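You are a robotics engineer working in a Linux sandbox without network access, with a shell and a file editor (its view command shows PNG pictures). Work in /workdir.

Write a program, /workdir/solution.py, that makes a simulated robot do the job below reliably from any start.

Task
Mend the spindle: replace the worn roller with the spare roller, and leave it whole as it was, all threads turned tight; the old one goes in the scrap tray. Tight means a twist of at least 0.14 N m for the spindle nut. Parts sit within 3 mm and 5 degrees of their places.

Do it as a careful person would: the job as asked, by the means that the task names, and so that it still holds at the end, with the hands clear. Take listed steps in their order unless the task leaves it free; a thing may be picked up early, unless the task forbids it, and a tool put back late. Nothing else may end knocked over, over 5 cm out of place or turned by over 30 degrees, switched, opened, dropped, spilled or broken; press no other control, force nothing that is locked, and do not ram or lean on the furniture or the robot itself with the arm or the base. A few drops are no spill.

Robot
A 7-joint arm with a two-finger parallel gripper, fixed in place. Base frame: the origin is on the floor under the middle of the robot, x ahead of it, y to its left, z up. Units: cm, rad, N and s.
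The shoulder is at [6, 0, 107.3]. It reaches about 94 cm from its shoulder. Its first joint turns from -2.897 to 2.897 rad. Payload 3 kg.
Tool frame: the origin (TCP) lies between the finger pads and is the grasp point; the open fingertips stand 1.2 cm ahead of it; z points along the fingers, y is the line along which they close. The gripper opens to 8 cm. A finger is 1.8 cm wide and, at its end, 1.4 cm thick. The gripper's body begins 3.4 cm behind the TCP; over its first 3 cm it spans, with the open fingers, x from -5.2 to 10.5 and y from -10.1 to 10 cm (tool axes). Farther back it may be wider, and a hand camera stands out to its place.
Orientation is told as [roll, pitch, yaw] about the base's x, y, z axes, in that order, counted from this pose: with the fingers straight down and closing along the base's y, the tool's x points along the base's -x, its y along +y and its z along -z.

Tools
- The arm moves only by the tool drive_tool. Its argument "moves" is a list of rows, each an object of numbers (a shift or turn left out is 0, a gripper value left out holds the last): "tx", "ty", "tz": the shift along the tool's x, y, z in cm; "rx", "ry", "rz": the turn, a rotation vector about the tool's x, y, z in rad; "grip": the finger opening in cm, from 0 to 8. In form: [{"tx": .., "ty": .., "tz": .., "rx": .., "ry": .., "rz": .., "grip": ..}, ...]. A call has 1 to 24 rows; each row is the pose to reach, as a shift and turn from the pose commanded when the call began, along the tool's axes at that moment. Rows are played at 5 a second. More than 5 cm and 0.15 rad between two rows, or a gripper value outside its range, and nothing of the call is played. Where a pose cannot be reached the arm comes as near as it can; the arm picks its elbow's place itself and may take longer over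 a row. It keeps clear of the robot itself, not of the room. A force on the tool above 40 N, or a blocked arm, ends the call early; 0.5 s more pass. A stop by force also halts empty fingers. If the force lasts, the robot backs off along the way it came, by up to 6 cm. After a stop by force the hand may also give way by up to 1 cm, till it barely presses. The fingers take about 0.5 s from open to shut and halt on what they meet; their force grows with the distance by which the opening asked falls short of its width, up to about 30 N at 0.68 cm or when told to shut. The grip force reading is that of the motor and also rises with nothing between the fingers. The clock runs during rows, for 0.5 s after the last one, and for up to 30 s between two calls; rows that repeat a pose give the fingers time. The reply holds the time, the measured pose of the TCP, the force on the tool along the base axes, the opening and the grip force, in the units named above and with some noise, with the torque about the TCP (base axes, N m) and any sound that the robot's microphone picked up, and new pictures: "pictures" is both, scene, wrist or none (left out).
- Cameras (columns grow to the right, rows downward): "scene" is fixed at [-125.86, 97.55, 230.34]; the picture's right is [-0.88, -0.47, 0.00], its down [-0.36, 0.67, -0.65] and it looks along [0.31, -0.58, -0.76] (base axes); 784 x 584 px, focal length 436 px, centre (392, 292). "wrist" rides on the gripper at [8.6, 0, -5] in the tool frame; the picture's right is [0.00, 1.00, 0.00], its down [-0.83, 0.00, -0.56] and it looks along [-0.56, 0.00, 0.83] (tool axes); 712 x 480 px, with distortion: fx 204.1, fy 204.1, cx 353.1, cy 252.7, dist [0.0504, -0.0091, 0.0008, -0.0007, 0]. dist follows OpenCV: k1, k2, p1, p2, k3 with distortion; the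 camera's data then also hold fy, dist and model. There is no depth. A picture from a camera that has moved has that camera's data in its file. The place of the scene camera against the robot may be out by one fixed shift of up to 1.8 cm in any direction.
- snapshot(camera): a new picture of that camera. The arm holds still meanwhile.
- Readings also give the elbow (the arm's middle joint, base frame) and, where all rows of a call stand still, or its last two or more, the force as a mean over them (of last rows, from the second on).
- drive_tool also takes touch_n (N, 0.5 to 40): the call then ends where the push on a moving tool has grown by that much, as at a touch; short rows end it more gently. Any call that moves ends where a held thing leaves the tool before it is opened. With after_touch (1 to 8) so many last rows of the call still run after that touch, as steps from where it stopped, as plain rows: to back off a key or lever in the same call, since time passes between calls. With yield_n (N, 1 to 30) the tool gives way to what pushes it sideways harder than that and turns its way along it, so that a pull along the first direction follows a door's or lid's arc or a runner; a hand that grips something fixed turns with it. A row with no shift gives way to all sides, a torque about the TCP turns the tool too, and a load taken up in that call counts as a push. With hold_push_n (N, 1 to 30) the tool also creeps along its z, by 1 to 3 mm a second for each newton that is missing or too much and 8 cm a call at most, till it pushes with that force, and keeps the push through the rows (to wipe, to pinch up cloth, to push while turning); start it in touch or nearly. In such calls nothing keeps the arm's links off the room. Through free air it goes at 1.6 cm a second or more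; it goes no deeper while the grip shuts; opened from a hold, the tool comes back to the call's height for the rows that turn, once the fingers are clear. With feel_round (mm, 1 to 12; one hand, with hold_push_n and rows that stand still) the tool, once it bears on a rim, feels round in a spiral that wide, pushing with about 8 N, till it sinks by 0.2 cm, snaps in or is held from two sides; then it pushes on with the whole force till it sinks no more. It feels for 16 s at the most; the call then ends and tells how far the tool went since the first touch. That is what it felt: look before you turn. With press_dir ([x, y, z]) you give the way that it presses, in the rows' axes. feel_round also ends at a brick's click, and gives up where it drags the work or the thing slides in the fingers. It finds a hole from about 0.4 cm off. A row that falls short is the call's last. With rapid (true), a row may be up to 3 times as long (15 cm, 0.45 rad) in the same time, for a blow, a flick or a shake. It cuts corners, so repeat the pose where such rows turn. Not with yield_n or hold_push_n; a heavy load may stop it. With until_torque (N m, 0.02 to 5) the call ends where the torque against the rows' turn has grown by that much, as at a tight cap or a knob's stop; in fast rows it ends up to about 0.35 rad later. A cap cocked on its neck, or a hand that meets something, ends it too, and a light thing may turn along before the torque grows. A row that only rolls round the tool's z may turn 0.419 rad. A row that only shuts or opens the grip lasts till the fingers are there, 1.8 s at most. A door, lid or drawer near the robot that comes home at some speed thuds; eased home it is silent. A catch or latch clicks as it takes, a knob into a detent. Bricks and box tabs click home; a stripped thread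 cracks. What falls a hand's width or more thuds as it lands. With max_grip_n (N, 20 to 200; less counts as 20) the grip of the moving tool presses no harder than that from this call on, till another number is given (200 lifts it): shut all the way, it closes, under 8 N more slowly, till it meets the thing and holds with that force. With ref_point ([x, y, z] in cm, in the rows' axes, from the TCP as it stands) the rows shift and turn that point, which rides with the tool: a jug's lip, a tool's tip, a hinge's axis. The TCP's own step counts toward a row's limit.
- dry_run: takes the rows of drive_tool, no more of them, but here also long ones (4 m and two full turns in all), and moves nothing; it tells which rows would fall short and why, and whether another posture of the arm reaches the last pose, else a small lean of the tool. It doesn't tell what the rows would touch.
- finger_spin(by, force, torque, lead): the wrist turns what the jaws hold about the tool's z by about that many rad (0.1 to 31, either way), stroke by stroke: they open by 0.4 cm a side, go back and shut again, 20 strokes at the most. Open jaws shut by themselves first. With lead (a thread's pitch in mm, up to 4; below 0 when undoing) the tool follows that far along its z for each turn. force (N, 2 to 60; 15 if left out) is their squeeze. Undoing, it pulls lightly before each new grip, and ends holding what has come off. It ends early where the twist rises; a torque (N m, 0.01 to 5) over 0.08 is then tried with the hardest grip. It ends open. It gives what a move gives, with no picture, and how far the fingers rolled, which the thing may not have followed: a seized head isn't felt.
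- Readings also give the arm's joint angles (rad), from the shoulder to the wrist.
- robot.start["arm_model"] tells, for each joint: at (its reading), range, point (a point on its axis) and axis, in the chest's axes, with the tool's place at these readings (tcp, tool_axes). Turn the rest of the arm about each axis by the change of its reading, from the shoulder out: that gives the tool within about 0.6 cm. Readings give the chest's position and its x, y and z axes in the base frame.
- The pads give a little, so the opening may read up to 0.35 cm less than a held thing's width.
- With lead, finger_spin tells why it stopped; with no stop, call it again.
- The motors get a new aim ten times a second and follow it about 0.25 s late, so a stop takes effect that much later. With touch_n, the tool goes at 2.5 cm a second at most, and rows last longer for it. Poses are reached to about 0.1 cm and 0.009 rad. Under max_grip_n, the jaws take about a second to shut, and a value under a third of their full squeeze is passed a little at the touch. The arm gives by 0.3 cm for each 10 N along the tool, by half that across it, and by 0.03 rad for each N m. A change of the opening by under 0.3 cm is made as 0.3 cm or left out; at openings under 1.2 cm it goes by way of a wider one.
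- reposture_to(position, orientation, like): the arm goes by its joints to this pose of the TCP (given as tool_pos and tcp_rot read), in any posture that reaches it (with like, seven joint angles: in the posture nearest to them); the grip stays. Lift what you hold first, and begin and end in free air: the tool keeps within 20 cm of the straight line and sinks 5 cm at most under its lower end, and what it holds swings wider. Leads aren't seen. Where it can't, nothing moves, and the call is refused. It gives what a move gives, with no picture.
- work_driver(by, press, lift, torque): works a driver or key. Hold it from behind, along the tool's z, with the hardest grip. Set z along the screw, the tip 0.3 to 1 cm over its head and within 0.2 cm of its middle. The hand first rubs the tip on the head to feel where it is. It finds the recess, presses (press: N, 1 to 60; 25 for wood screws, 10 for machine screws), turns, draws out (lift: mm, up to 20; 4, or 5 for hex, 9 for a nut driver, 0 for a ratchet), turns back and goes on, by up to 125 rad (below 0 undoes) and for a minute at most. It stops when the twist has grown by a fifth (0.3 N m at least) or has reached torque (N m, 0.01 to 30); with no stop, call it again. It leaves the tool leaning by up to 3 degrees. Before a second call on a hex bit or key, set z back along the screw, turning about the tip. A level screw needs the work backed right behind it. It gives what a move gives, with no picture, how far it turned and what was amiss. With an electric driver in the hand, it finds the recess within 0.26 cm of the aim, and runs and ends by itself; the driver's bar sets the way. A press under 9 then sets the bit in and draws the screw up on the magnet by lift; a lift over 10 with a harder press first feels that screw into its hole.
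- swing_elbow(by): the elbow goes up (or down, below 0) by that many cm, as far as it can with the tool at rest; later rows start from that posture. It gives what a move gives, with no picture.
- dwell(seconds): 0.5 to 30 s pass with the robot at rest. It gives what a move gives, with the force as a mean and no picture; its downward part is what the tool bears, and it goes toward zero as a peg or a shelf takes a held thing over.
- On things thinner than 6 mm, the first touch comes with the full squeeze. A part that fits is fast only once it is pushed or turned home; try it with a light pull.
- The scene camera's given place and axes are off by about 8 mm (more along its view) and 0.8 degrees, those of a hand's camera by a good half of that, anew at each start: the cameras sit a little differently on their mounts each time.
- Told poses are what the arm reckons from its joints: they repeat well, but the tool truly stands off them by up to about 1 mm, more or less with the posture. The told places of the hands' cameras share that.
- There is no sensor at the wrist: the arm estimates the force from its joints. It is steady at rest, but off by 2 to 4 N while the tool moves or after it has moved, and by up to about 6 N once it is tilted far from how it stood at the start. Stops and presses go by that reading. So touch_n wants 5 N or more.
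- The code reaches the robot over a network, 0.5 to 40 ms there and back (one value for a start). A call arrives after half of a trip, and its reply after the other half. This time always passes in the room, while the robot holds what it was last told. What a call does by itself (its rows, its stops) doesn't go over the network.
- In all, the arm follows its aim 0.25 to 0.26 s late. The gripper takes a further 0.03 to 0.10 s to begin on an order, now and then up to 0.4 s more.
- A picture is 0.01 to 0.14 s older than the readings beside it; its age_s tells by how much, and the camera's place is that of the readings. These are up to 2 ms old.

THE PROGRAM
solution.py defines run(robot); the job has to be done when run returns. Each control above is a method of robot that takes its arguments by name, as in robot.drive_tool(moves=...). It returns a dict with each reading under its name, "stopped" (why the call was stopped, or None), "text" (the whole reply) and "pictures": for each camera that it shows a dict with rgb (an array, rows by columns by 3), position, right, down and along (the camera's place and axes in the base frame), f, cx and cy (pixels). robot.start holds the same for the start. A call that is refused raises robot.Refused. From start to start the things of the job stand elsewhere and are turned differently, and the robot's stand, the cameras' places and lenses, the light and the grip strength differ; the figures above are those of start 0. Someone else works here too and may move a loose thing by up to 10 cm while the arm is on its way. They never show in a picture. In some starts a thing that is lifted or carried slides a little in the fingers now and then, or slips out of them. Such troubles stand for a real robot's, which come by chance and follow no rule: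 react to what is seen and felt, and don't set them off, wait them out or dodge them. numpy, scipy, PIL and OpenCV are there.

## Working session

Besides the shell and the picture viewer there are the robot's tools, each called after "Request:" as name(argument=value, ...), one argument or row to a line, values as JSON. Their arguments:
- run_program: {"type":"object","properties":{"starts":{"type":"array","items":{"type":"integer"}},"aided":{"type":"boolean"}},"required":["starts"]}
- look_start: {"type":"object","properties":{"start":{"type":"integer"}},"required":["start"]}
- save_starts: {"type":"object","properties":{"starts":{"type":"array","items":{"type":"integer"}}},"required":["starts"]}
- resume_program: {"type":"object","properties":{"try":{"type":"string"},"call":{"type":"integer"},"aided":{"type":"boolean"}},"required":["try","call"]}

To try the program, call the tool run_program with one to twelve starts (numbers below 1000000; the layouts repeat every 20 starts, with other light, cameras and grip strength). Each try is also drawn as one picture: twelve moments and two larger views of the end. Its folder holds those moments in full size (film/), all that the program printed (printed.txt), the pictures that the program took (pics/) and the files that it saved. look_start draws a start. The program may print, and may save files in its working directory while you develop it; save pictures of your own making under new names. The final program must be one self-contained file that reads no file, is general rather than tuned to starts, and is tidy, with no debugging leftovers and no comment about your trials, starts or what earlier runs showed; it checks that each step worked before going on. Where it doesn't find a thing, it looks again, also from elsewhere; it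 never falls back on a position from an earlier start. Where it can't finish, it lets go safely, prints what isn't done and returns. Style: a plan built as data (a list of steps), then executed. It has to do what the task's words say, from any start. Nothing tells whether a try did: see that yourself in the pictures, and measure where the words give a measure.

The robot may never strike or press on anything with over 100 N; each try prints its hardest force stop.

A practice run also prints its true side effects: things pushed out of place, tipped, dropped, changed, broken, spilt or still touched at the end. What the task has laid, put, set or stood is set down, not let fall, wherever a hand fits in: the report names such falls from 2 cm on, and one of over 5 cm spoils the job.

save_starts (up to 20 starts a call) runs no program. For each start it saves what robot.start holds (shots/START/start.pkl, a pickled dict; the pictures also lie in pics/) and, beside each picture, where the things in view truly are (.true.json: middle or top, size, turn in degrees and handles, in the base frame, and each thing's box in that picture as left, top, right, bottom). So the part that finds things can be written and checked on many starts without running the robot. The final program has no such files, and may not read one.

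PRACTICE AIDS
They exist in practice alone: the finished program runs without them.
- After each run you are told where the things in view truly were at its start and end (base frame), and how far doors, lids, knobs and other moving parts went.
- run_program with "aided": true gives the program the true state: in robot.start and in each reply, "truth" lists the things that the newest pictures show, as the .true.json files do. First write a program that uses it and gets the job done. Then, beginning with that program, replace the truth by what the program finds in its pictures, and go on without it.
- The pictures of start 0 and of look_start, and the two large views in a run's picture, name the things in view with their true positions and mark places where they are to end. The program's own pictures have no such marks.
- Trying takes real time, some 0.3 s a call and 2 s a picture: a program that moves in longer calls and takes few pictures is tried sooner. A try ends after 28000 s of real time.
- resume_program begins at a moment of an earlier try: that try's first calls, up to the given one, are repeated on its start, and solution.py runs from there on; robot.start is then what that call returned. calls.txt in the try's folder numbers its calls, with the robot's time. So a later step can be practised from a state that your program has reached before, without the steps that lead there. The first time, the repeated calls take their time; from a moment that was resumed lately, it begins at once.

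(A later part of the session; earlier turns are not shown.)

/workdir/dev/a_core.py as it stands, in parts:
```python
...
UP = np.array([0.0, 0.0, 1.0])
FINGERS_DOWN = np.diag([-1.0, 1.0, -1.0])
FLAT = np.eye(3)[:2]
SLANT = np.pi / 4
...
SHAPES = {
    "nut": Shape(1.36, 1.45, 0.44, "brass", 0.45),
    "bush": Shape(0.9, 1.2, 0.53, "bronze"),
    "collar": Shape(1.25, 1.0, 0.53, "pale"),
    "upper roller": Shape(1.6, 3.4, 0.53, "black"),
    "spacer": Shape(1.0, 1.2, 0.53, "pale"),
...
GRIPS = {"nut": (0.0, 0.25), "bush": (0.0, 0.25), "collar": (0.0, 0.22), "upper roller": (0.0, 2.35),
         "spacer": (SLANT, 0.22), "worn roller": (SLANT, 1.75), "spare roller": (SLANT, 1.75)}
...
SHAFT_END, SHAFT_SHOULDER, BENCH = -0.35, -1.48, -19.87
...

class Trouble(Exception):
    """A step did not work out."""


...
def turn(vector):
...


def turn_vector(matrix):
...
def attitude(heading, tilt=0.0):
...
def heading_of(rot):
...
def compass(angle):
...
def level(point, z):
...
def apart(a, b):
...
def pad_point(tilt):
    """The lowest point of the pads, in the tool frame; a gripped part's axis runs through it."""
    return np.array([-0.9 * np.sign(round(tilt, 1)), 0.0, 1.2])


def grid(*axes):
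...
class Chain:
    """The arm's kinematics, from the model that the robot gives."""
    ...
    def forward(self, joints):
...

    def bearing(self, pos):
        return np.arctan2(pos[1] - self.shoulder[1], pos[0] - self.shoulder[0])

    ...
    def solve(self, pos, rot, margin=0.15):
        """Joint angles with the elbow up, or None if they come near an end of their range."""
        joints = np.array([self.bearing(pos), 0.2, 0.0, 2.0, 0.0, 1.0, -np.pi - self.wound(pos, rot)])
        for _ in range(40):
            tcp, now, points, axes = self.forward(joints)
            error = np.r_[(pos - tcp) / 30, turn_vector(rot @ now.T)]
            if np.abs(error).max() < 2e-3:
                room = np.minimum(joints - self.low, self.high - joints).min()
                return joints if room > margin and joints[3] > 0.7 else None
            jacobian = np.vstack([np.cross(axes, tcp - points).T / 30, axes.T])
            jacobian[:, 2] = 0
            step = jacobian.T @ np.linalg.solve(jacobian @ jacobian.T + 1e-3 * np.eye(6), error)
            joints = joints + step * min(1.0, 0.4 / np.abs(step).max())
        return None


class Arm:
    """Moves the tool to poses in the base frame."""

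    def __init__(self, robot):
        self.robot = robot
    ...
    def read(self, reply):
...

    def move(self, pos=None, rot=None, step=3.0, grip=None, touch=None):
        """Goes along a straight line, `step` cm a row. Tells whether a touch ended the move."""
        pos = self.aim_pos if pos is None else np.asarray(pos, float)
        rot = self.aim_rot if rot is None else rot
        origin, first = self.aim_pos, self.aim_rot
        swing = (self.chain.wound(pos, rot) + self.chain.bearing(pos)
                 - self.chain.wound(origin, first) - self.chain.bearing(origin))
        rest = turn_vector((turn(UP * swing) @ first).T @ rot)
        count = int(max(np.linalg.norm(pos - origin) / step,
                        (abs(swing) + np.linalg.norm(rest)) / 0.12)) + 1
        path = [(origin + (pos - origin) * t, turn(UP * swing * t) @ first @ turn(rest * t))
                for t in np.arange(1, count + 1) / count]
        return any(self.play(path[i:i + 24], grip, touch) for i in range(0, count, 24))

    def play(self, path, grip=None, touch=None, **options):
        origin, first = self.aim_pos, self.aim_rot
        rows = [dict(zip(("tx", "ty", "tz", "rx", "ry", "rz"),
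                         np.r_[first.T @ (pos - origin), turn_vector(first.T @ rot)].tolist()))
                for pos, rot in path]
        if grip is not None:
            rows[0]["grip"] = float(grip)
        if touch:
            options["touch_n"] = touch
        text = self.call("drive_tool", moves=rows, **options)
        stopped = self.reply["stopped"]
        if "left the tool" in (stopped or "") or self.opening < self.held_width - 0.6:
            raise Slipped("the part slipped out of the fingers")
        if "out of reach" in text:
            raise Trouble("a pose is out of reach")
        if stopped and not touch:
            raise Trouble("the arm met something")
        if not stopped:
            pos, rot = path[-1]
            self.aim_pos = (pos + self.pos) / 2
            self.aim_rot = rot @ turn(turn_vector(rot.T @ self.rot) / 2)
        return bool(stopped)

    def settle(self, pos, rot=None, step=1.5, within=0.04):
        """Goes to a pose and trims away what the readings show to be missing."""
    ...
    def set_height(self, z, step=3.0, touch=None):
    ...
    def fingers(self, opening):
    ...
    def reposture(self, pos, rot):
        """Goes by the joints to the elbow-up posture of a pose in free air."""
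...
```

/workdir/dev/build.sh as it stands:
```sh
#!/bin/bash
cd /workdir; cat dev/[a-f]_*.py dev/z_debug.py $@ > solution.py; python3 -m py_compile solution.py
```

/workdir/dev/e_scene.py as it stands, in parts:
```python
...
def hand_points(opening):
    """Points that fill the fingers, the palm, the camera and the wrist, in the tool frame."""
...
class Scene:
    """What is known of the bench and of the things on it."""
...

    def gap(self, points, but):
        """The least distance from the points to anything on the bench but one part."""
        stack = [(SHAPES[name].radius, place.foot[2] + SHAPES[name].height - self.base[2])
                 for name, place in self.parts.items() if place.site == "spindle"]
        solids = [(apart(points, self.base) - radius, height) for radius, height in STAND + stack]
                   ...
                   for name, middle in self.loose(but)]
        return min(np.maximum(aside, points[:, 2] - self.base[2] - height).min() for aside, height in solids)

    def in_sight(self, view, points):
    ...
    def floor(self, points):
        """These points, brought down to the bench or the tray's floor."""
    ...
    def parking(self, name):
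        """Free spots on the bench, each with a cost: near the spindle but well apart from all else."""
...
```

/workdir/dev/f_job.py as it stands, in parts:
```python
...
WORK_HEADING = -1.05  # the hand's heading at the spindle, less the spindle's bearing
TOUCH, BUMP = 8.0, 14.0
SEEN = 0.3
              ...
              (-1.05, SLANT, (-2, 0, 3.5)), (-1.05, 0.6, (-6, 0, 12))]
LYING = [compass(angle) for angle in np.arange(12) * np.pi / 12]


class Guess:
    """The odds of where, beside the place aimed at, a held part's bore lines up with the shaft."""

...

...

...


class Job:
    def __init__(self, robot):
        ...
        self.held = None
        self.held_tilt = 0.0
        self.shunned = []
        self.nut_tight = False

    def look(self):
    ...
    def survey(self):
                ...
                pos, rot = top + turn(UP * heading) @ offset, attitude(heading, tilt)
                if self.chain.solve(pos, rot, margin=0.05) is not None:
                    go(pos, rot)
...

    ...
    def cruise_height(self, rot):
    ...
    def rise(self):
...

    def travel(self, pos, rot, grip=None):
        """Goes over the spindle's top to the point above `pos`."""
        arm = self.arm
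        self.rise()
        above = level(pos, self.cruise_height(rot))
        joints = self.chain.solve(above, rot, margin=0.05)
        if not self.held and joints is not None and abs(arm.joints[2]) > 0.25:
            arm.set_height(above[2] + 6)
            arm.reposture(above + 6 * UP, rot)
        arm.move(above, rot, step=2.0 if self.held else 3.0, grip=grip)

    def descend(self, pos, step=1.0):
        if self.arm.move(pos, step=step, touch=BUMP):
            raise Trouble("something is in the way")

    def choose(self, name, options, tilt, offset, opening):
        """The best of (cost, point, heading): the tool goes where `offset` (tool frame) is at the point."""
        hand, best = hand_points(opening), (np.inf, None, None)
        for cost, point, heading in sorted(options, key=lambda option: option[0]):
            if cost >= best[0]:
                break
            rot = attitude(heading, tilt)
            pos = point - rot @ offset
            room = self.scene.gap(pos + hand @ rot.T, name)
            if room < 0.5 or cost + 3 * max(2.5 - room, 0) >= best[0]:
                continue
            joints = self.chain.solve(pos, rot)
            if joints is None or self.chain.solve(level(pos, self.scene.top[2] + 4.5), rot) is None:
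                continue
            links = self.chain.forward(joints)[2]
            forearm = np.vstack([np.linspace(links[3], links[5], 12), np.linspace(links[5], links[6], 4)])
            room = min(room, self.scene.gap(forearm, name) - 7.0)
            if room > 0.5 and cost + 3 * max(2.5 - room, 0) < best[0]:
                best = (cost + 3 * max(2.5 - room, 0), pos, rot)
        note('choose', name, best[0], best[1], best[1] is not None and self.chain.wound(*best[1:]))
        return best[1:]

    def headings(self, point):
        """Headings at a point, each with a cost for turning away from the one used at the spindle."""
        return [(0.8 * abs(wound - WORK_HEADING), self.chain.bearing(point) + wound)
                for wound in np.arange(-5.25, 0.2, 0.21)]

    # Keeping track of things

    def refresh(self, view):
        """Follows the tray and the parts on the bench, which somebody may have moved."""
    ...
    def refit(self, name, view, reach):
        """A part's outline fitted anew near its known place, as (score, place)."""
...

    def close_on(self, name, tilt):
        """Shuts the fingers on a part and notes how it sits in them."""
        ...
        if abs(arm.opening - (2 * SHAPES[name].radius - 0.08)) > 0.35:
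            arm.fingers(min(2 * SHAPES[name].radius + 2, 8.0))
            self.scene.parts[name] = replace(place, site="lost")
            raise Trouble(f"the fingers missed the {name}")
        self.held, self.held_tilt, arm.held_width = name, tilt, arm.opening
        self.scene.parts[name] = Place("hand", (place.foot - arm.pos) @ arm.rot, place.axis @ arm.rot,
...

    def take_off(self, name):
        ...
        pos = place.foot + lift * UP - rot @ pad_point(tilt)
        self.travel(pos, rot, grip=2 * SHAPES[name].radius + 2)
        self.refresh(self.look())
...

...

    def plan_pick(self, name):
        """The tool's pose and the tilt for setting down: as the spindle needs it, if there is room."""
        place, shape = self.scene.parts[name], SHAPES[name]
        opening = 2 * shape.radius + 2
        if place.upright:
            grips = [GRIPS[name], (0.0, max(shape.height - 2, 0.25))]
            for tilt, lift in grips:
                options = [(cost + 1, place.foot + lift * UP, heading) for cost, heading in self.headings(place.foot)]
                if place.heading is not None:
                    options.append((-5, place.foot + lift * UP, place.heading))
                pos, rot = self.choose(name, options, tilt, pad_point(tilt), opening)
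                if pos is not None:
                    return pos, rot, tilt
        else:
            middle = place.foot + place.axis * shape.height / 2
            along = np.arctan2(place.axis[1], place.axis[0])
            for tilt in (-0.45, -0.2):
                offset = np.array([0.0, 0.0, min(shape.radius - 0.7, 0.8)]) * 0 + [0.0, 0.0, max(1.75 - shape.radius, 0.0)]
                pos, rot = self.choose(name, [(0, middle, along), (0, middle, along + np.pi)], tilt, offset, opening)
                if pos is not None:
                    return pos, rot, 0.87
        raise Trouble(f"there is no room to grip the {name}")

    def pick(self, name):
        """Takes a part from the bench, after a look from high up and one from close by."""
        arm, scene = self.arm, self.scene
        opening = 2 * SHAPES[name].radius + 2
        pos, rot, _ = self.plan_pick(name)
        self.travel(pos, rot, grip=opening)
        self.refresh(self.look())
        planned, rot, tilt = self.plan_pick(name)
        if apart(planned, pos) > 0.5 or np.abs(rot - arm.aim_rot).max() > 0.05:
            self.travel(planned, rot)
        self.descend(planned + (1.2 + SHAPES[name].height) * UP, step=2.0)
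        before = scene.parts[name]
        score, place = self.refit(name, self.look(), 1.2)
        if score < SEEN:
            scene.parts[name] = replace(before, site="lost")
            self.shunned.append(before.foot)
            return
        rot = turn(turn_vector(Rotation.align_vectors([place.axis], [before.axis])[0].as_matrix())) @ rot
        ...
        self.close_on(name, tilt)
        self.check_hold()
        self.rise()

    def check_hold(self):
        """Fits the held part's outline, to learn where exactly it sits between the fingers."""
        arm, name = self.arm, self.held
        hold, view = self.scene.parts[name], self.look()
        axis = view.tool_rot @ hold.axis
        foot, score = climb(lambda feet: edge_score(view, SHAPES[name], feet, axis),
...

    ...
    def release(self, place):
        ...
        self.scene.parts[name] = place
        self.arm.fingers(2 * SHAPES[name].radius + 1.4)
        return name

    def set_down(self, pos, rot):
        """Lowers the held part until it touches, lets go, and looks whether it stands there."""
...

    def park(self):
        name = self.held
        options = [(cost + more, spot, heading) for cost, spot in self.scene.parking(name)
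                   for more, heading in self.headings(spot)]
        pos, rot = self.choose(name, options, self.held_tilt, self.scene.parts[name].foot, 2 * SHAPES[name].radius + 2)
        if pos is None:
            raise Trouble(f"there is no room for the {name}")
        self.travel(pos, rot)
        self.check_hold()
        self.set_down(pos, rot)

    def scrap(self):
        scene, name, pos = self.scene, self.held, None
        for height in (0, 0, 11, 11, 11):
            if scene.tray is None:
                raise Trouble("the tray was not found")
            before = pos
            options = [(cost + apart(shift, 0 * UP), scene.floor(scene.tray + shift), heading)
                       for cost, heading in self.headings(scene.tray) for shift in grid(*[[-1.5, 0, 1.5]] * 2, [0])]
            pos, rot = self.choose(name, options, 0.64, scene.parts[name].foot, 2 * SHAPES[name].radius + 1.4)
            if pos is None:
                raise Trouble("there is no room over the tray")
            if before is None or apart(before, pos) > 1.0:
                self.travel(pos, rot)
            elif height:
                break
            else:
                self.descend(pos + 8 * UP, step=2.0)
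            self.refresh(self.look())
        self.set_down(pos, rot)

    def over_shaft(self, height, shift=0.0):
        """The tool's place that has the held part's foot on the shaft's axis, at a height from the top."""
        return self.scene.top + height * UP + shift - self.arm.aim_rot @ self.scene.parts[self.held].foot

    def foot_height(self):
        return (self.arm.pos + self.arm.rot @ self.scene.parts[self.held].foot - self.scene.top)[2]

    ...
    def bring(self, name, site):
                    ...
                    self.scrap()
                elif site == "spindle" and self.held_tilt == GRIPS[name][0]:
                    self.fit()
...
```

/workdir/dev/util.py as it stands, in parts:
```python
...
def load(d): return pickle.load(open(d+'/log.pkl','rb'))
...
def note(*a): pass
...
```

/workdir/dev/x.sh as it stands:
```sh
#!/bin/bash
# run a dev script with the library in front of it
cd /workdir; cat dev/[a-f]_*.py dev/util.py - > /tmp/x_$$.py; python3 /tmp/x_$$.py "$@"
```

View /tmp/m.png

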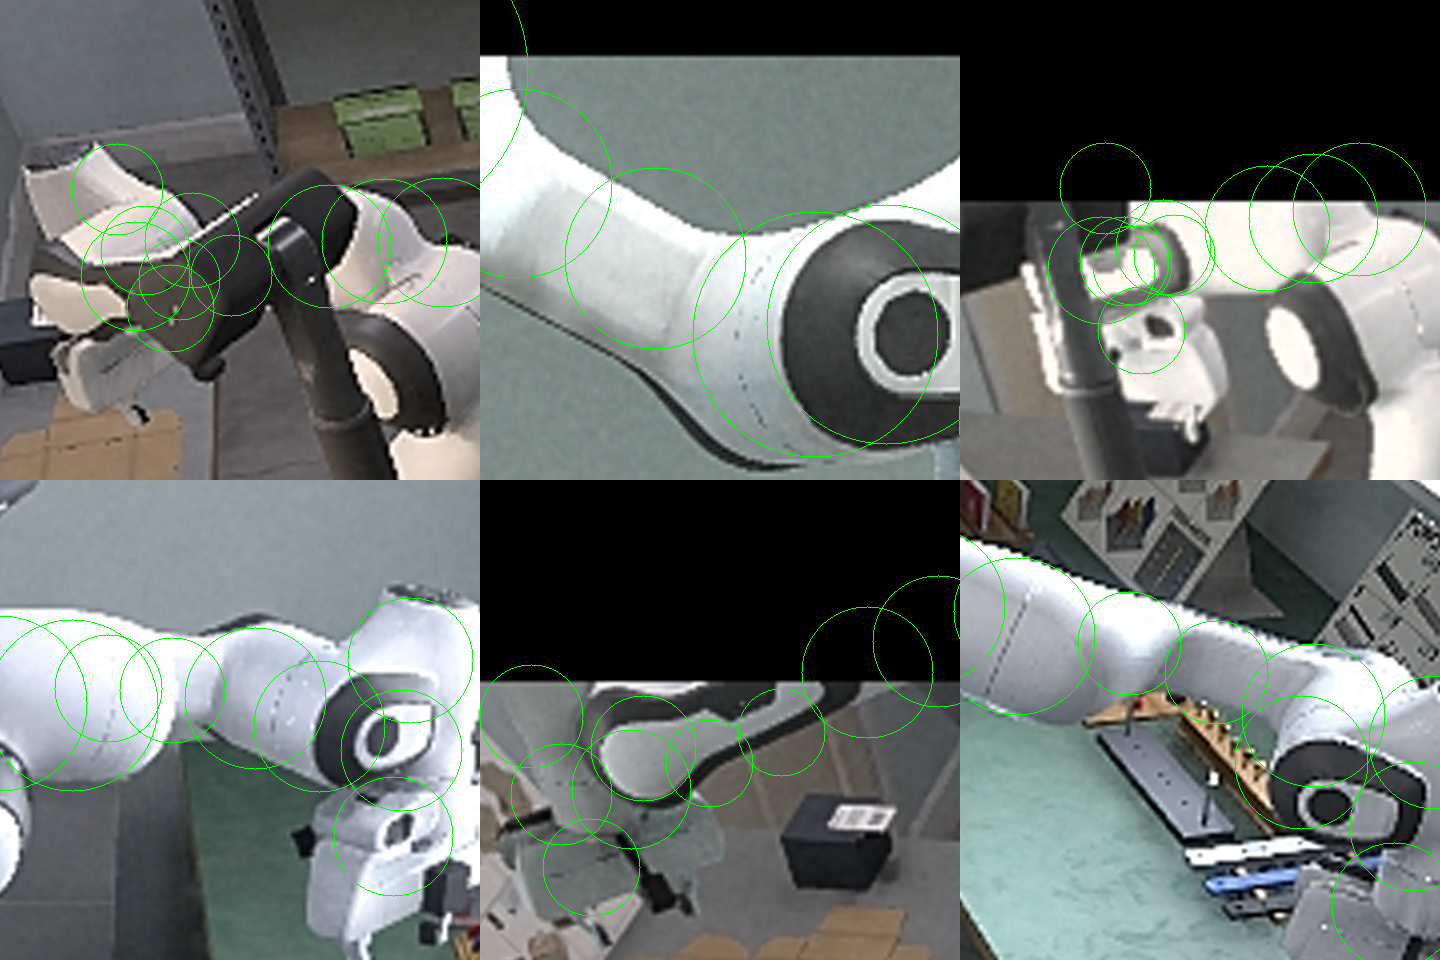

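```bash
cd /workdir; python3 - <<'EOF'
s=open('dev/a_core.py').read()
s=s.replace('''    def bearing(self, pos):
''','''    def bulk(self, joints):
        """Centres and radii of balls that fill the forearm and the wrist."""
        _, _, points, axes = self.forward(joints)
        centres = [points[5] - back * axes[4] + aside * axes[5] for back, aside, _ in FOREARM]
        centres += [points[6] - back * axes[6] for back in (3, 7, 11, 14)] + [(points[5] + points[6]) / 2]
        return np.array(centres), np.array([radius for _, _, radius in FOREARM] + [5.2] * 5)

    def bearing(self, pos):
''')
s=s.replace('''

class Trouble(Exception):''','''# Balls along the forearm: how far back from the wrist, how far to the side, and the radius.
FOREARM = [(38, 0, 7), (32, 0, 6.5), (27, 0, 6.5), (23, 1, 6.5), (19, 5, 5), (15, 7, 4.8), (11, 8, 4.8),
           (7, 8, 4.8), (0, 8, 6), (0, 4, 6), (0, 0, 6)]


class Trouble(Exception):''')
open('dev/a_core.py','w').write(s)
s=open('dev/e_scene.py').read()
s=s.replace('''    def gap(self, points, but):
        """The least distance from the points to anything on the bench but one part."""''','''    def gap(self, points, but, radii=0.0):
        """The least distance from points or balls to anything on the bench but one part."""''')
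s=s.replace('''        return min(np.maximum(aside, points[:, 2] - self.base[2] - height).min() for aside, height in solids)
''','''        above = points[:, 2] - self.base[2]
        return min((np.hypot(np.maximum(aside, 0), np.maximum(above - height, 0)) - radii).min()
                   for aside, height in solids)
''')
open('dev/e_scene.py','w').write(s)
EOF
dev/x.sh <<'EOF'
for n in (2,4,7,9,11,18):
    st=pickle.load(open(f'shots/{n}/start.pkl','rb')); ch=Chain(st)
    T={t['name']:t for c in ('scene','wrist') for t in json.load(open(f'shots/{n}/pics/000_{c}.true.json'))['things']}
    top=[T[k]['centre'] for k in ('spindle nut','worn roller','rubber roller') if k in T][0]; top=level(top,93.87)
    s=Scene.__new__(Scene); s.top=top; s.base=top+BENCH*UP; s.parts={}; s.leaflet=(top+100*compass(ch.bearing(top)),-compass(ch.bearing(top)))
    s.tray=None
    if 'scrap tray' in T:
        t=T['scrap tray']; s.tray=level(t.get('top') or t['centre'],74); s.tray_yaw=np.radians(t['yaw'])
    foot=level(T['spare roller']['centre'],74); hand=hand_points(4.8)
    print(n,'d %.0f sep %.1f'%(apart(foot,ch.shoulder),apart(foot,top)))
    for tilt in (0.95,0.87,SLANT,0.5,0,-0.45):
        ok=[]
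        for w in np.arange(-5.25,0.4,0.1):
            rot=attitude(ch.bearing(foot)+w,tilt); pos=foot+1.75*UP-rot@pad_point(tilt)
            g=s.gap(pos+hand@rot.T,'spare roller')
            if g<0.2: continue
            j=ch.solve(pos,rot); j2=ch.solve(level(pos,s.top[2]+4.5),rot)
            if j is not None and j2 is not None:
                c,r=ch.bulk(j); g2=s.gap(c,'spare roller',r)
                if g2>0.2: ok.append((min(g,g2-1),w,g,g2,j[3],j[5]))
        print('   ',round(tilt,2),' '.join(f'[{w:.2f} h{g:.1f} a{g2:.1f} q4 {a:.2f} q6 {b:.2f}]' for _,w,g,g2,a,b in sorted(ok)[::-1][:4]))
EOF
```

```text
2 d 76 sep 11.9
    0.95 [-4.75 h4.1 a13.6 q4 0.82 q6 1.37] [-4.85 h3.8 a13.3 q4 1.01 q6 1.25] [-4.95 h3.5 a13.0 q4 1.13 q6 1.14] [-5.05 h3.3 a12.6 q4 1.24 q6 1.05]
    0.87 [-4.75 h3.9 a13.3 q4 0.89 q6 1.30] [-4.85 h3.7 a12.8 q4 1.04 q6 1.19] [-4.95 h3.4 a12.3 q4 1.16 q6 1.09] [-5.05 h3.2 a11.8 q4 1.25 q6 0.99]
    0.79 [-4.65 h4.1 a12.0 q4 0.77 q6 1.36] [-4.75 h3.8 a11.6 q4 0.95 q6 1.24] [-4.85 h3.6 a11.2 q4 1.08 q6 1.13] [-4.95 h3.4 a10.6 q4 1.18 q6 1.03]
    0.5 [-4.65 h3.3 a6.3 q4 1.01 q6 1.12] [-4.75 h3.3 a6.0 q4 1.09 q6 1.04] [-4.85 h3.0 a5.6 q4 1.16 q6 0.96] [-4.55 h3.0 a6.6 q4 0.90 q6 1.21]
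    0 
    -0.45 [-1.25 h4.2 a5.9 q4 0.77 q6 1.31] [-1.35 h4.0 a5.7 q4 0.89 q6 1.22] [-1.45 h3.6 a5.5 q4 0.99 q6 1.13] [-1.55 h3.3 a5.2 q4 1.06 q6 1.06]
4 d 79 sep 8.0
    0.95 
    0.87 
    0.79 [-1.35 h0.5 a4.4 q4 0.86 q6 1.13]
    0.5 [-1.45 h0.2 a3.0 q4 0.79 q6 1.11]
    0 
    -0.45 
7 d 68 sep 8.9
    0.95 [-0.25 h1.7 a10.4 q4 1.80 q6 0.42] [-5.25 h1.5 a11.1 q4 1.72 q6 0.86] [-0.35 h1.4 a10.0 q4 1.82 q6 0.47] [-5.15 h1.3 a10.8 q4 1.68 q6 0.92]
    0.87 [-0.25 h1.7 a10.3 q4 1.76 q6 0.31] [-5.25 h1.5 a11.1 q4 1.73 q6 0.79] [-0.35 h1.4 a9.9 q4 1.78 q6 0.36] [-5.15 h1.3 a10.8 q4 1.69 q6 0.85]
    0.79 [-0.25 h1.7 a10.1 q4 1.72 q6 0.21] [-5.25 h1.5 a10.2 q4 1.73 q6 0.72] [-0.35 h1.4 a9.8 q4 1.75 q6 0.27] [-5.15 h1.3 a10.0 q4 1.69 q6 0.79]
    0.5 [-0.25 h1.7 a8.5 q4 1.81 q6 0.08] [-5.25 h1.6 a8.4 q4 1.73 q6 0.55] [-0.35 h1.5 a8.2 q4 1.81 q6 0.14] [-5.15 h1.3 a8.1 q4 1.71 q6 0.61]
    0 [-2.85 h2.0 a3.1 q4 1.63 q6 0.68] [-2.75 h2.0 a3.1 q4 1.63 q6 0.68] [-2.65 h1.9 a3.1 q4 1.63 q6 0.68] [-2.95 h1.9 a3.1 q4 1.63 q6 0.68]
    -0.45 [-2.75 h2.4 a8.5 q4 1.82 q6 0.17] [-2.85 h2.3 a8.5 q4 1.83 q6 0.12] [-2.65 h2.3 a8.5 q4 1.81 q6 0.23] [-2.95 h2.2 a8.5 q4 1.85 q6 0.07]
9 d 71 sep 9.3
    0.95 [-1.55 h3.5 a12.3 q4 1.22 q6 1.28] [-1.65 h3.4 a12.3 q4 1.10 q6 1.38] [-1.45 h3.3 a12.3 q4 1.32 q6 1.19] [-1.75 h3.2 a12.2 q4 0.94 q6 1.49]
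    0.87 [-1.55 h3.4 a12.2 q4 1.26 q6 1.21] [-1.65 h3.3 a12.2 q4 1.15 q6 1.31] [-1.45 h3.2 a12.2 q4 1.35 q6 1.13] [-1.75 h3.1 a12.2 q4 1.02 q6 1.41]
    0.79 [-1.55 h3.3 a12.1 q4 1.30 q6 1.14] [-1.65 h3.2 a12.1 q4 1.21 q6 1.23] [-1.45 h3.1 a12.1 q4 1.38 q6 1.06] [-1.75 h3.1 a12.1 q4 1.10 q6 1.32]
    0.5 [-2.15 h1.9 a8.7 q4 1.03 q6 1.33] [-0.95 h1.8 a8.3 q4 1.63 q6 0.53] [-2.25 h1.7 a8.5 q4 0.95 q6 1.39] [-0.85 h1.7 a8.1 q4 1.66 q6 0.47]
    0 [-4.65 h2.5 a3.6 q4 1.48 q6 0.75] [-4.75 h2.5 a3.6 q4 1.48 q6 0.75] [-4.85 h2.4 a3.6 q4 1.48 q6 0.75] [-4.55 h2.3 a3.6 q4 1.48 q6 0.75]
    -0.45 [-4.45 h2.3 a8.5 q4 1.52 q6 0.75] [-4.35 h2.2 a8.4 q4 1.55 q6 0.69] [-4.25 h2.0 a8.2 q4 1.59 q6 0.62] [-4.15 h1.9 a8.0 q4 1.61 q6 0.56]
11 d 74 sep 14.2
    0.95 [-0.75 h0.2 a3.0 q4 1.59 q6 0.65] [-0.85 h0.2 a3.1 q4 1.57 q6 0.72] [-0.95 h0.2 a3.3 q4 1.53 q6 0.80]
    0.87 [-0.85 h0.7 a4.0 q4 1.56 q6 0.66] [-0.95 h0.4 a4.3 q4 1.53 q6 0.74] [-0.75 h0.4 a2.7 q4 1.58 q6 0.59]
    0.79 [-0.85 h1.0 a2.9 q4 1.55 q6 0.60] [-0.95 h0.6 a4.2 q4 1.52 q6 0.68] [-0.75 h0.4 a1.6 q4 1.57 q6 0.53] [-1.05 h0.3 a5.0 q4 1.48 q6 0.76]
    0.5 [-1.05 h1.0 a2.5 q4 1.47 q6 0.64] [-1.15 h0.8 a3.5 q4 1.44 q6 0.71] [-0.95 h1.2 a1.6 q4 1.51 q6 0.57] [-1.25 h0.6 a4.3 q4 1.39 q6 0.78]
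    0 [-4.25 h0.7 a1.6 q4 1.31 q6 0.83] [-4.15 h1.0 a1.6 q4 1.31 q6 0.83] [-4.05 h1.3 a1.6 q4 1.31 q6 0.83] [-3.95 h1.5 a1.6 q4 1.31 q6 0.83]
    -0.45 [-4.15 h0.9 a1.9 q4 1.48 q6 0.61] [-1.05 h0.5 a3.8 q4 0.85 q6 1.35] [-4.05 h1.4 a1.0 q4 1.51 q6 0.55] [-3.95 h1.3 a0.2 q4 1.54 q6 0.49]
18 d 72 sep 9.8
    0.95 [-4.55 h1.5 a6.4 q4 0.82 q6 1.51] [-4.65 h0.6 a6.3 q4 1.00 q6 1.39] [-4.75 h0.4 a6.1 q4 1.14 q6 1.29] [-4.85 h0.2 a5.9 q4 1.25 q6 1.19]
    0.87 [-4.55 h1.6 a6.4 q4 0.92 q6 1.43] [-4.65 h0.8 a6.4 q4 1.07 q6 1.32] [-4.75 h0.8 a6.2 q4 1.19 q6 1.22] [-4.85 h0.7 a6.0 q4 1.28 q6 1.13]
    0.79 [-4.45 h2.3 a7.6 q4 0.84 q6 1.46] [-4.55 h1.6 a7.0 q4 1.00 q6 1.35] [-4.65 h1.2 a6.5 q4 1.13 q6 1.25] [-4.75 h1.2 a6.4 q4 1.23 q6 1.15]
    0.5 [-4.75 h2.1 a4.5 q4 1.33 q6 0.95] [-4.85 h1.9 a4.2 q4 1.38 q6 0.88] [-4.95 h1.8 a3.8 q4 1.43 q6 0.81] [-5.05 h1.6 a3.4 q4 1.47 q6 0.74]
    0 
    -0.45 [-1.05 h3.0 a4.4 q4 1.01 q6 1.28] [-0.95 h2.9 a4.4 q4 0.93 q6 1.34] [-1.15 h2.8 a4.4 q4 1.08 q6 1.21] [-0.85 h2.7 a4.3 q4 0.84 q6 1.41]
```

```bash
cd /workdir; for d in runs/014_*; do stat -c '%y %n' $d/solution.py $d/notes.txt; done; grep -h "TROUBLE\|SLIP\|peck\|screw" runs/014_start1/notes.txt | cut -c1-150 | grep -v "^tool\|unscrew"; tail -3 runs/014_start1/calls.txt
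```

```text
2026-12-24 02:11:24.904593385 +0000 runs/014_start1/solution.py
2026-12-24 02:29:21.079677431 +0000 runs/014_start1/notes.txt
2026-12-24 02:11:24.062163245 +0000 runs/014_start2/solution.py
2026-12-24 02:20:43.923811275 +0000 runs/014_start2/notes.txt
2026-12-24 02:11:23.511258328 +0000 runs/014_start3/solution.py
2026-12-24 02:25:28.535668932 +0000 runs/014_start3/notes.txt
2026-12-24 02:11:25.389368796 +0000 runs/014_start4/solution.py
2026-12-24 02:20:24.955657836 +0000 runs/014_start4/notes.txt
c148 p35 t449 peck spare roller [0.01 0.00 0.00] False -2.160 [1.10 -0.30 3.80] 0.010
c171 p40 t490 peck spacer [0.00 -0.02 -0.00] False -2.091 [-0.40 -3.50 5.70] 0.215
c196 p45 t529 peck upper roller [-0.01 -0.00 -0.00] False -2.150 [-0.90 1.30 0.40] 0.080
c212 p49 t555 SLIP collar [18.76 44.80 86.58]
c233 p54 t594 peck collar [-0.01 0.02 0.00] False -2.109 [0.70 0.60 1.20] 0.120
c256 p59 t629 peck bush [0.03 -0.04 -0.00] False -2.150 [-0.10 0.40 0.60] 0.136
c278 p64 t661 peck nut [0.19 -0.40 0.00] True -0.430 [-0.20 0.40 1.00] 0.152
c284 p64 t667 peck nut [0.08 -0.05 0.00] True -0.650 [-0.60 0.70 2.50] 0.155
c295 p64 t751 screw [0.00 0.00 -1.10] None 19.548
c296 p64 t816 screw [0.00 0.00 -1.44] the twist at the wrist rose to the torque asked for 13.788
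300 822.2 s drive_tool
301 822.2 s snapshot
302 823.4 s drive_tool
```

```bash
cd /workdir; cp -r dev dev_bak1; python3 - <<'EOF'
s=open('dev/a_core.py').read()
old=s[s.index("    def move(self, pos=None"):s.index("    def play(self")]
new='''    def path(self, pos, rot, step):
        """Poses along a straight line, `step` cm apart, turning the way that the last joint allows."""
        origin, first = self.aim_pos, self.aim_rot
        swing = (self.chain.wound(pos, rot) + self.chain.bearing(pos)
                 - self.chain.wound(origin, first) - self.chain.bearing(origin))
        rest = turn_vector((turn(UP * swing) @ first).T @ rot)
        count = int(max(np.linalg.norm(pos - origin) / step,
                        (abs(swing) + np.linalg.norm(rest)) / 0.12)) + 1
        return [(origin + (pos - origin) * t, turn(UP * swing * t) @ first @ turn(rest * t))
                for t in np.arange(1, count + 1) / count]

    def move(self, pos, rot=None, step=3.0, grip=None, touch=None):
        """Goes straight to a pose. Tells whether a touch ended the move."""
        path = self.path(pos, self.aim_rot if rot is None else rot, step)
        return any(self.play(path[i:i + 24], grip, touch) for i in range(0, len(path), 24))

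'''
s=s.replace(old,new)
s=s.replace('''FINGERS_DOWN = np''','''FINGERTIP = np.array([0.0, 0.0, 1.2])
FINGERS_DOWN = np''')
s=s.replace("    return np.array([-0.9 * np.sign(round(tilt, 1)), 0.0, 1.2])","    return FINGERTIP - [0.9 * np.sign(round(tilt, 1)), 0.0, 0.0]")
open('dev/a_core.py','w').write(s)

s=open('dev/f_job.py').read()
old=s[s.index("    def travel(self"):s.index("    # Keeping track of things")]
new='''    def travel(self, pos, rot, grip=None):
        """Goes over the spindle's top to the point above `pos`; upright, if tilted it would not reach."""
        arm, step = self.arm, 2.0 if self.held else 3.0
        self.rise()
        above = level(pos, self.cruise_height(rot))
        if not self.held and abs(arm.joints[2]) > 0.25 and self.chain.reaches(above + 6 * UP, rot):
            arm.set_height(above[2] + 6)
            arm.reposture(above + 6 * UP, rot)
        if not all(self.chain.reaches(*pose) for pose in arm.path(above, rot, step)[::3]):
            height = max(above[2], arm.aim_pos[2])
            arm.move(level(arm.aim_pos, height), attitude(heading_of(arm.aim_rot)), step)
            arm.move(level(above, height), attitude(heading_of(rot)), step)
        arm.move(above, rot, step, grip)

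    def descend(self, pos, step=1.0):
        if self.arm.move(pos, step=step, touch=BUMP):
            raise Trouble("something is in the way")

    def choose(self, name, options):
        """The best of (cost, position, attitude, ...) for the tool; lack of room adds to the cost."""
        hand, least, best = hand_points(opening_for(name)), np.inf, None
        for cost, pos, rot, *more in sorted(options, key=lambda option: option[0]):
            if cost >= least:
                break
            room = self.scene.gap(pos + hand @ rot.T, name)
            if room < 0.3 or cost + crowding(room) >= least:
                continue
            joints = self.chain.solve(pos, rot)
            if joints is None or self.chain.solve(level(pos, self.scene.top[2] + 4.5), rot) is None:
                continue
            centres, radii = self.chain.bulk(joints)
            room = min(room, self.scene.gap(centres, name, radii) - 1.0)
            cost += crowding(room) + 10 * max(0.45 - joints[5], 0) + 5 * max(1.0 - joints[3], 0)
            if room > 0.3 and cost < least:
                least, best = cost, (pos, rot, *more)
        if best is None:
            raise Trouble(f"there is no room for the hand and the {name}")
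        note('choose', name, least, best[0], self.chain.wound(*best[:2]), best[2:])
        return best

    def attitudes(self, point, tilt, step=0.2):
        """Attitudes at a point, each with a cost for turning away from the heading used at the spindle."""
        return [(0.8 * abs(wound - WORK_HEADING), attitude(self.chain.bearing(point) + wound, tilt))
                for wound in np.arange(-5.25, 0.3, step)]

'''
s=s.replace(old,new)

old=s[s.index("    def plan_pick(self"):s.index("    def check_hold(self")]
new='''    def plan_pick(self, name):
        """The tool's pose, the tilt for setting the part down, and whether the grip suits the spindle."""
        place, shape, options = self.scene.parts[name], SHAPES[name], []
        if place.upright:
            tilt, lift = GRIPS[name]
            point, offset = place.foot + lift * UP, pad_point(tilt)
            attitudes = self.attitudes(point, tilt, 0.1)
            if place.heading is not None:
                attitudes.append((-4, attitude(place.heading, tilt)))
            options += [(cost, point - rot @ offset, rot, tilt, True) for cost, rot in attitudes]
            for tilt in (SLANT, 0.4, 0.0, -0.45):
                point = place.foot + max(shape.height - 1.5, 0.25) * UP
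                offset = FINGERTIP if shape.height > 2 else pad_point(tilt)
                options += [(cost + 7, point - rot @ offset, rot, tilt, False)
                            for cost, rot in self.attitudes(point, tilt, 0.1)]
        else:
            middle = place.foot + place.axis * shape.height / 2
            along = np.arctan2(place.axis[1], place.axis[0])
            for tilt, heading in grid([-0.45, -0.2, 0.0, 0.4], [along, along + np.pi]):
                rot = attitude(heading, tilt)
                options.append((10 * (tilt + 0.45), middle - rot[:, 2] * max(1.75 - shape.radius, 0.0), rot,
                                STEEPEST, False))
        return self.choose(name, options)

    def pick(self, name):
        """Takes a part from the bench, after a look from high up and one from close by."""
        arm, scene = self.arm, self.scene
        pos, rot, *_ = self.plan_pick(name)
        self.travel(pos, rot, grip=opening_for(name))
        self.refresh(self.look())
        planned, rot, tilt, proper = self.plan_pick(name)
        if apart(planned, pos) > 0.5 or np.abs(rot - arm.aim_rot).max() > 0.05:
            self.travel(planned, rot)
        self.descend(planned + (1.2 + SHAPES[name].height) * UP, step=2.0)
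        before = scene.parts[name]
        score, place = self.refit(name, self.look(), 1.2)
        if score < SEEN:
            scene.parts[name] = replace(before, site="lost")
            self.shunned.append(before.foot)
            return
        rot = Rotation.align_vectors([place.axis], [before.axis])[0].as_matrix() @ rot
        pos = planned + place.foot - before.foot
        scene.parts[name] = place if place.axis @ compass(heading_of(rot)) > -0.5 else \\
            replace(place, foot=place.foot + place.axis * SHAPES[name].height, axis=-place.axis)
        arm.move(level(pos, arm.aim_pos[2]), rot)
        self.descend(pos + 0.4 * UP, step=0.5)
        arm.settle(pos, rot)
        self.close_on(name, tilt, proper)
        self.check_hold()
        self.rise()

'''
s=s.replace(old,new)
s=s.replace("def close_on(self, name, tilt):","def close_on(self, name, tilt, proper=True):")
s=s.replace("self.held, self.held_tilt, arm.held_width = name, tilt, arm.opening","self.held, self.held_tilt, self.held_properly, arm.held_width = name, tilt, proper, arm.opening")
s=s.replace("        self.held_tilt = 0.0\n","        self.held_tilt = 0.0\n        self.held_properly = False\n")
s=s.replace("arm.fingers(min(2 * SHAPES[name].radius + 2, 8.0))","arm.fingers(opening_for(name))")
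s=s.replace("grip=2 * SHAPES[name].radius + 2)","grip=opening_for(name))")
s=s.replace("self.arm.fingers(2 * SHAPES[name].radius + 1.4)","self.arm.fingers(opening_for(name))")
s=s.replace('''elif site == "spindle" and self.held_tilt == GRIPS[name][0]:''','''elif site == "spindle" and self.held_properly:''')

old=s[s.index("    def park(self"):s.index("    def over_shaft(self")]
new='''    def park(self):
        """Sets the held part on a free spot of the bench, after a look whether that is still free."""
        name, scene, before = self.held, self.scene, None
        tilts = [self.held_tilt] if self.held_tilt != STEEPEST else [STEEPEST]
        for _ in range(4):
            options = [(cost + more, spot - rot @ scene.parts[name].foot, rot)
                       for more, rot in self.attitudes(scene.base, self.held_tilt) for cost, spot in scene.parking(name)]
            if before is not None:
                options.append((-4, *before))
            pos, rot = self.choose(name, options)
            if before is not None and pos is before[0]:
                break
            self.travel(pos, rot)
            view, before = self.look(), (pos, rot)
            self.check_hold(view)
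            self.refresh(view)
        self.set_down(pos, rot)

    def scrap(self):
        scene, name, pos = self.scene, self.held, None
        for height in (0, 0, 11, 11, 11):
            if scene.tray is None:
                raise Trouble("the tray was not found")
            before = pos
            pos, rot = self.choose(name, [
                (cost + apart(shift, 0 * UP), scene.floor(scene.tray + shift) - rot @ scene.parts[name].foot, rot)
                for cost, rot in self.attitudes(scene.tray, 0.64) for shift in grid(*[[-1.5, 0, 1.5]] * 2, [0])])
            if before is None or apart(before, pos) > 1.0:
                self.travel(pos, rot)
            elif height:
                break
            else:
                self.descend(pos + 8 * UP, step=2.0)
            self.refresh(self.look())
        self.set_down(pos, rot)

'''
new=new.replace("        tilts = [self.held_tilt] if self.held_tilt != STEEPEST else [STEEPEST]\n","")
new=new.replace('''            options = [(cost + more, spot - rot @ scene.parts[name].foot, rot)
                       for more, rot in self.attitudes(scene.base, self.held_tilt) for cost, spot in scene.parking(name)]
''','''            attitudes = self.attitudes(scene.base, self.held_tilt)
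            options = [(cost + more, spot - rot @ scene.parts[name].foot, rot)
                       for cost, spot in scene.parking(name) for more, rot in attitudes]
''')
s=s.replace(old,new)
s=s.replace("    def check_hold(self):","    def check_hold(self, view):").replace("        hold, view = self.scene.parts[name], self.look()\n","        hold = self.scene.parts[name]\n").replace("self.check_hold()","self.check_hold(self.look())")
s=s.replace('''LYING = [''','''STEEPEST = 0.87  # the most that the hand can tilt at the bench
LYING = [''')
s=s.replace('''class Guess:''','''def opening_for(name):
    return 2 * SHAPES[name].radius + 1.6


def crowding(room):
    return 3 * max(2.5 - room, 0)


class Guess:''')
s=s.replace("self.chain.solve(pos, rot, margin=0.05) is not None","self.chain.reaches(pos, rot)")
open('dev/f_job.py','w').write(s)
s=open('dev/a_core.py').read()
s=s.replace('''        return None


class Arm:''','''        return None

    def reaches(self, pos, rot):
        return self.solve(pos, rot, margin=0.05) is not None


class Arm:''')
open('dev/a_core.py','w').write(s)
EOF
grep -n "headings\|arm.move(\|\.move(" dev/f_job.py | head -30; dev/build.sh; python3 -m pyflakes solution.py 2>/dev/null
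```

```text
110:        arm.move(top + 1.9 * UP, grip=0.0)
139:            arm.move(level(arm.aim_pos, height), attitude(heading_of(arm.aim_rot)), step)
140:            arm.move(level(above, height), attitude(heading_of(rot)), step)
141:        arm.move(above, rot, step, grip)
144:        if self.arm.move(pos, step=step, touch=BUMP):
331:        arm.move(level(pos, arm.aim_pos[2]), rot)
```

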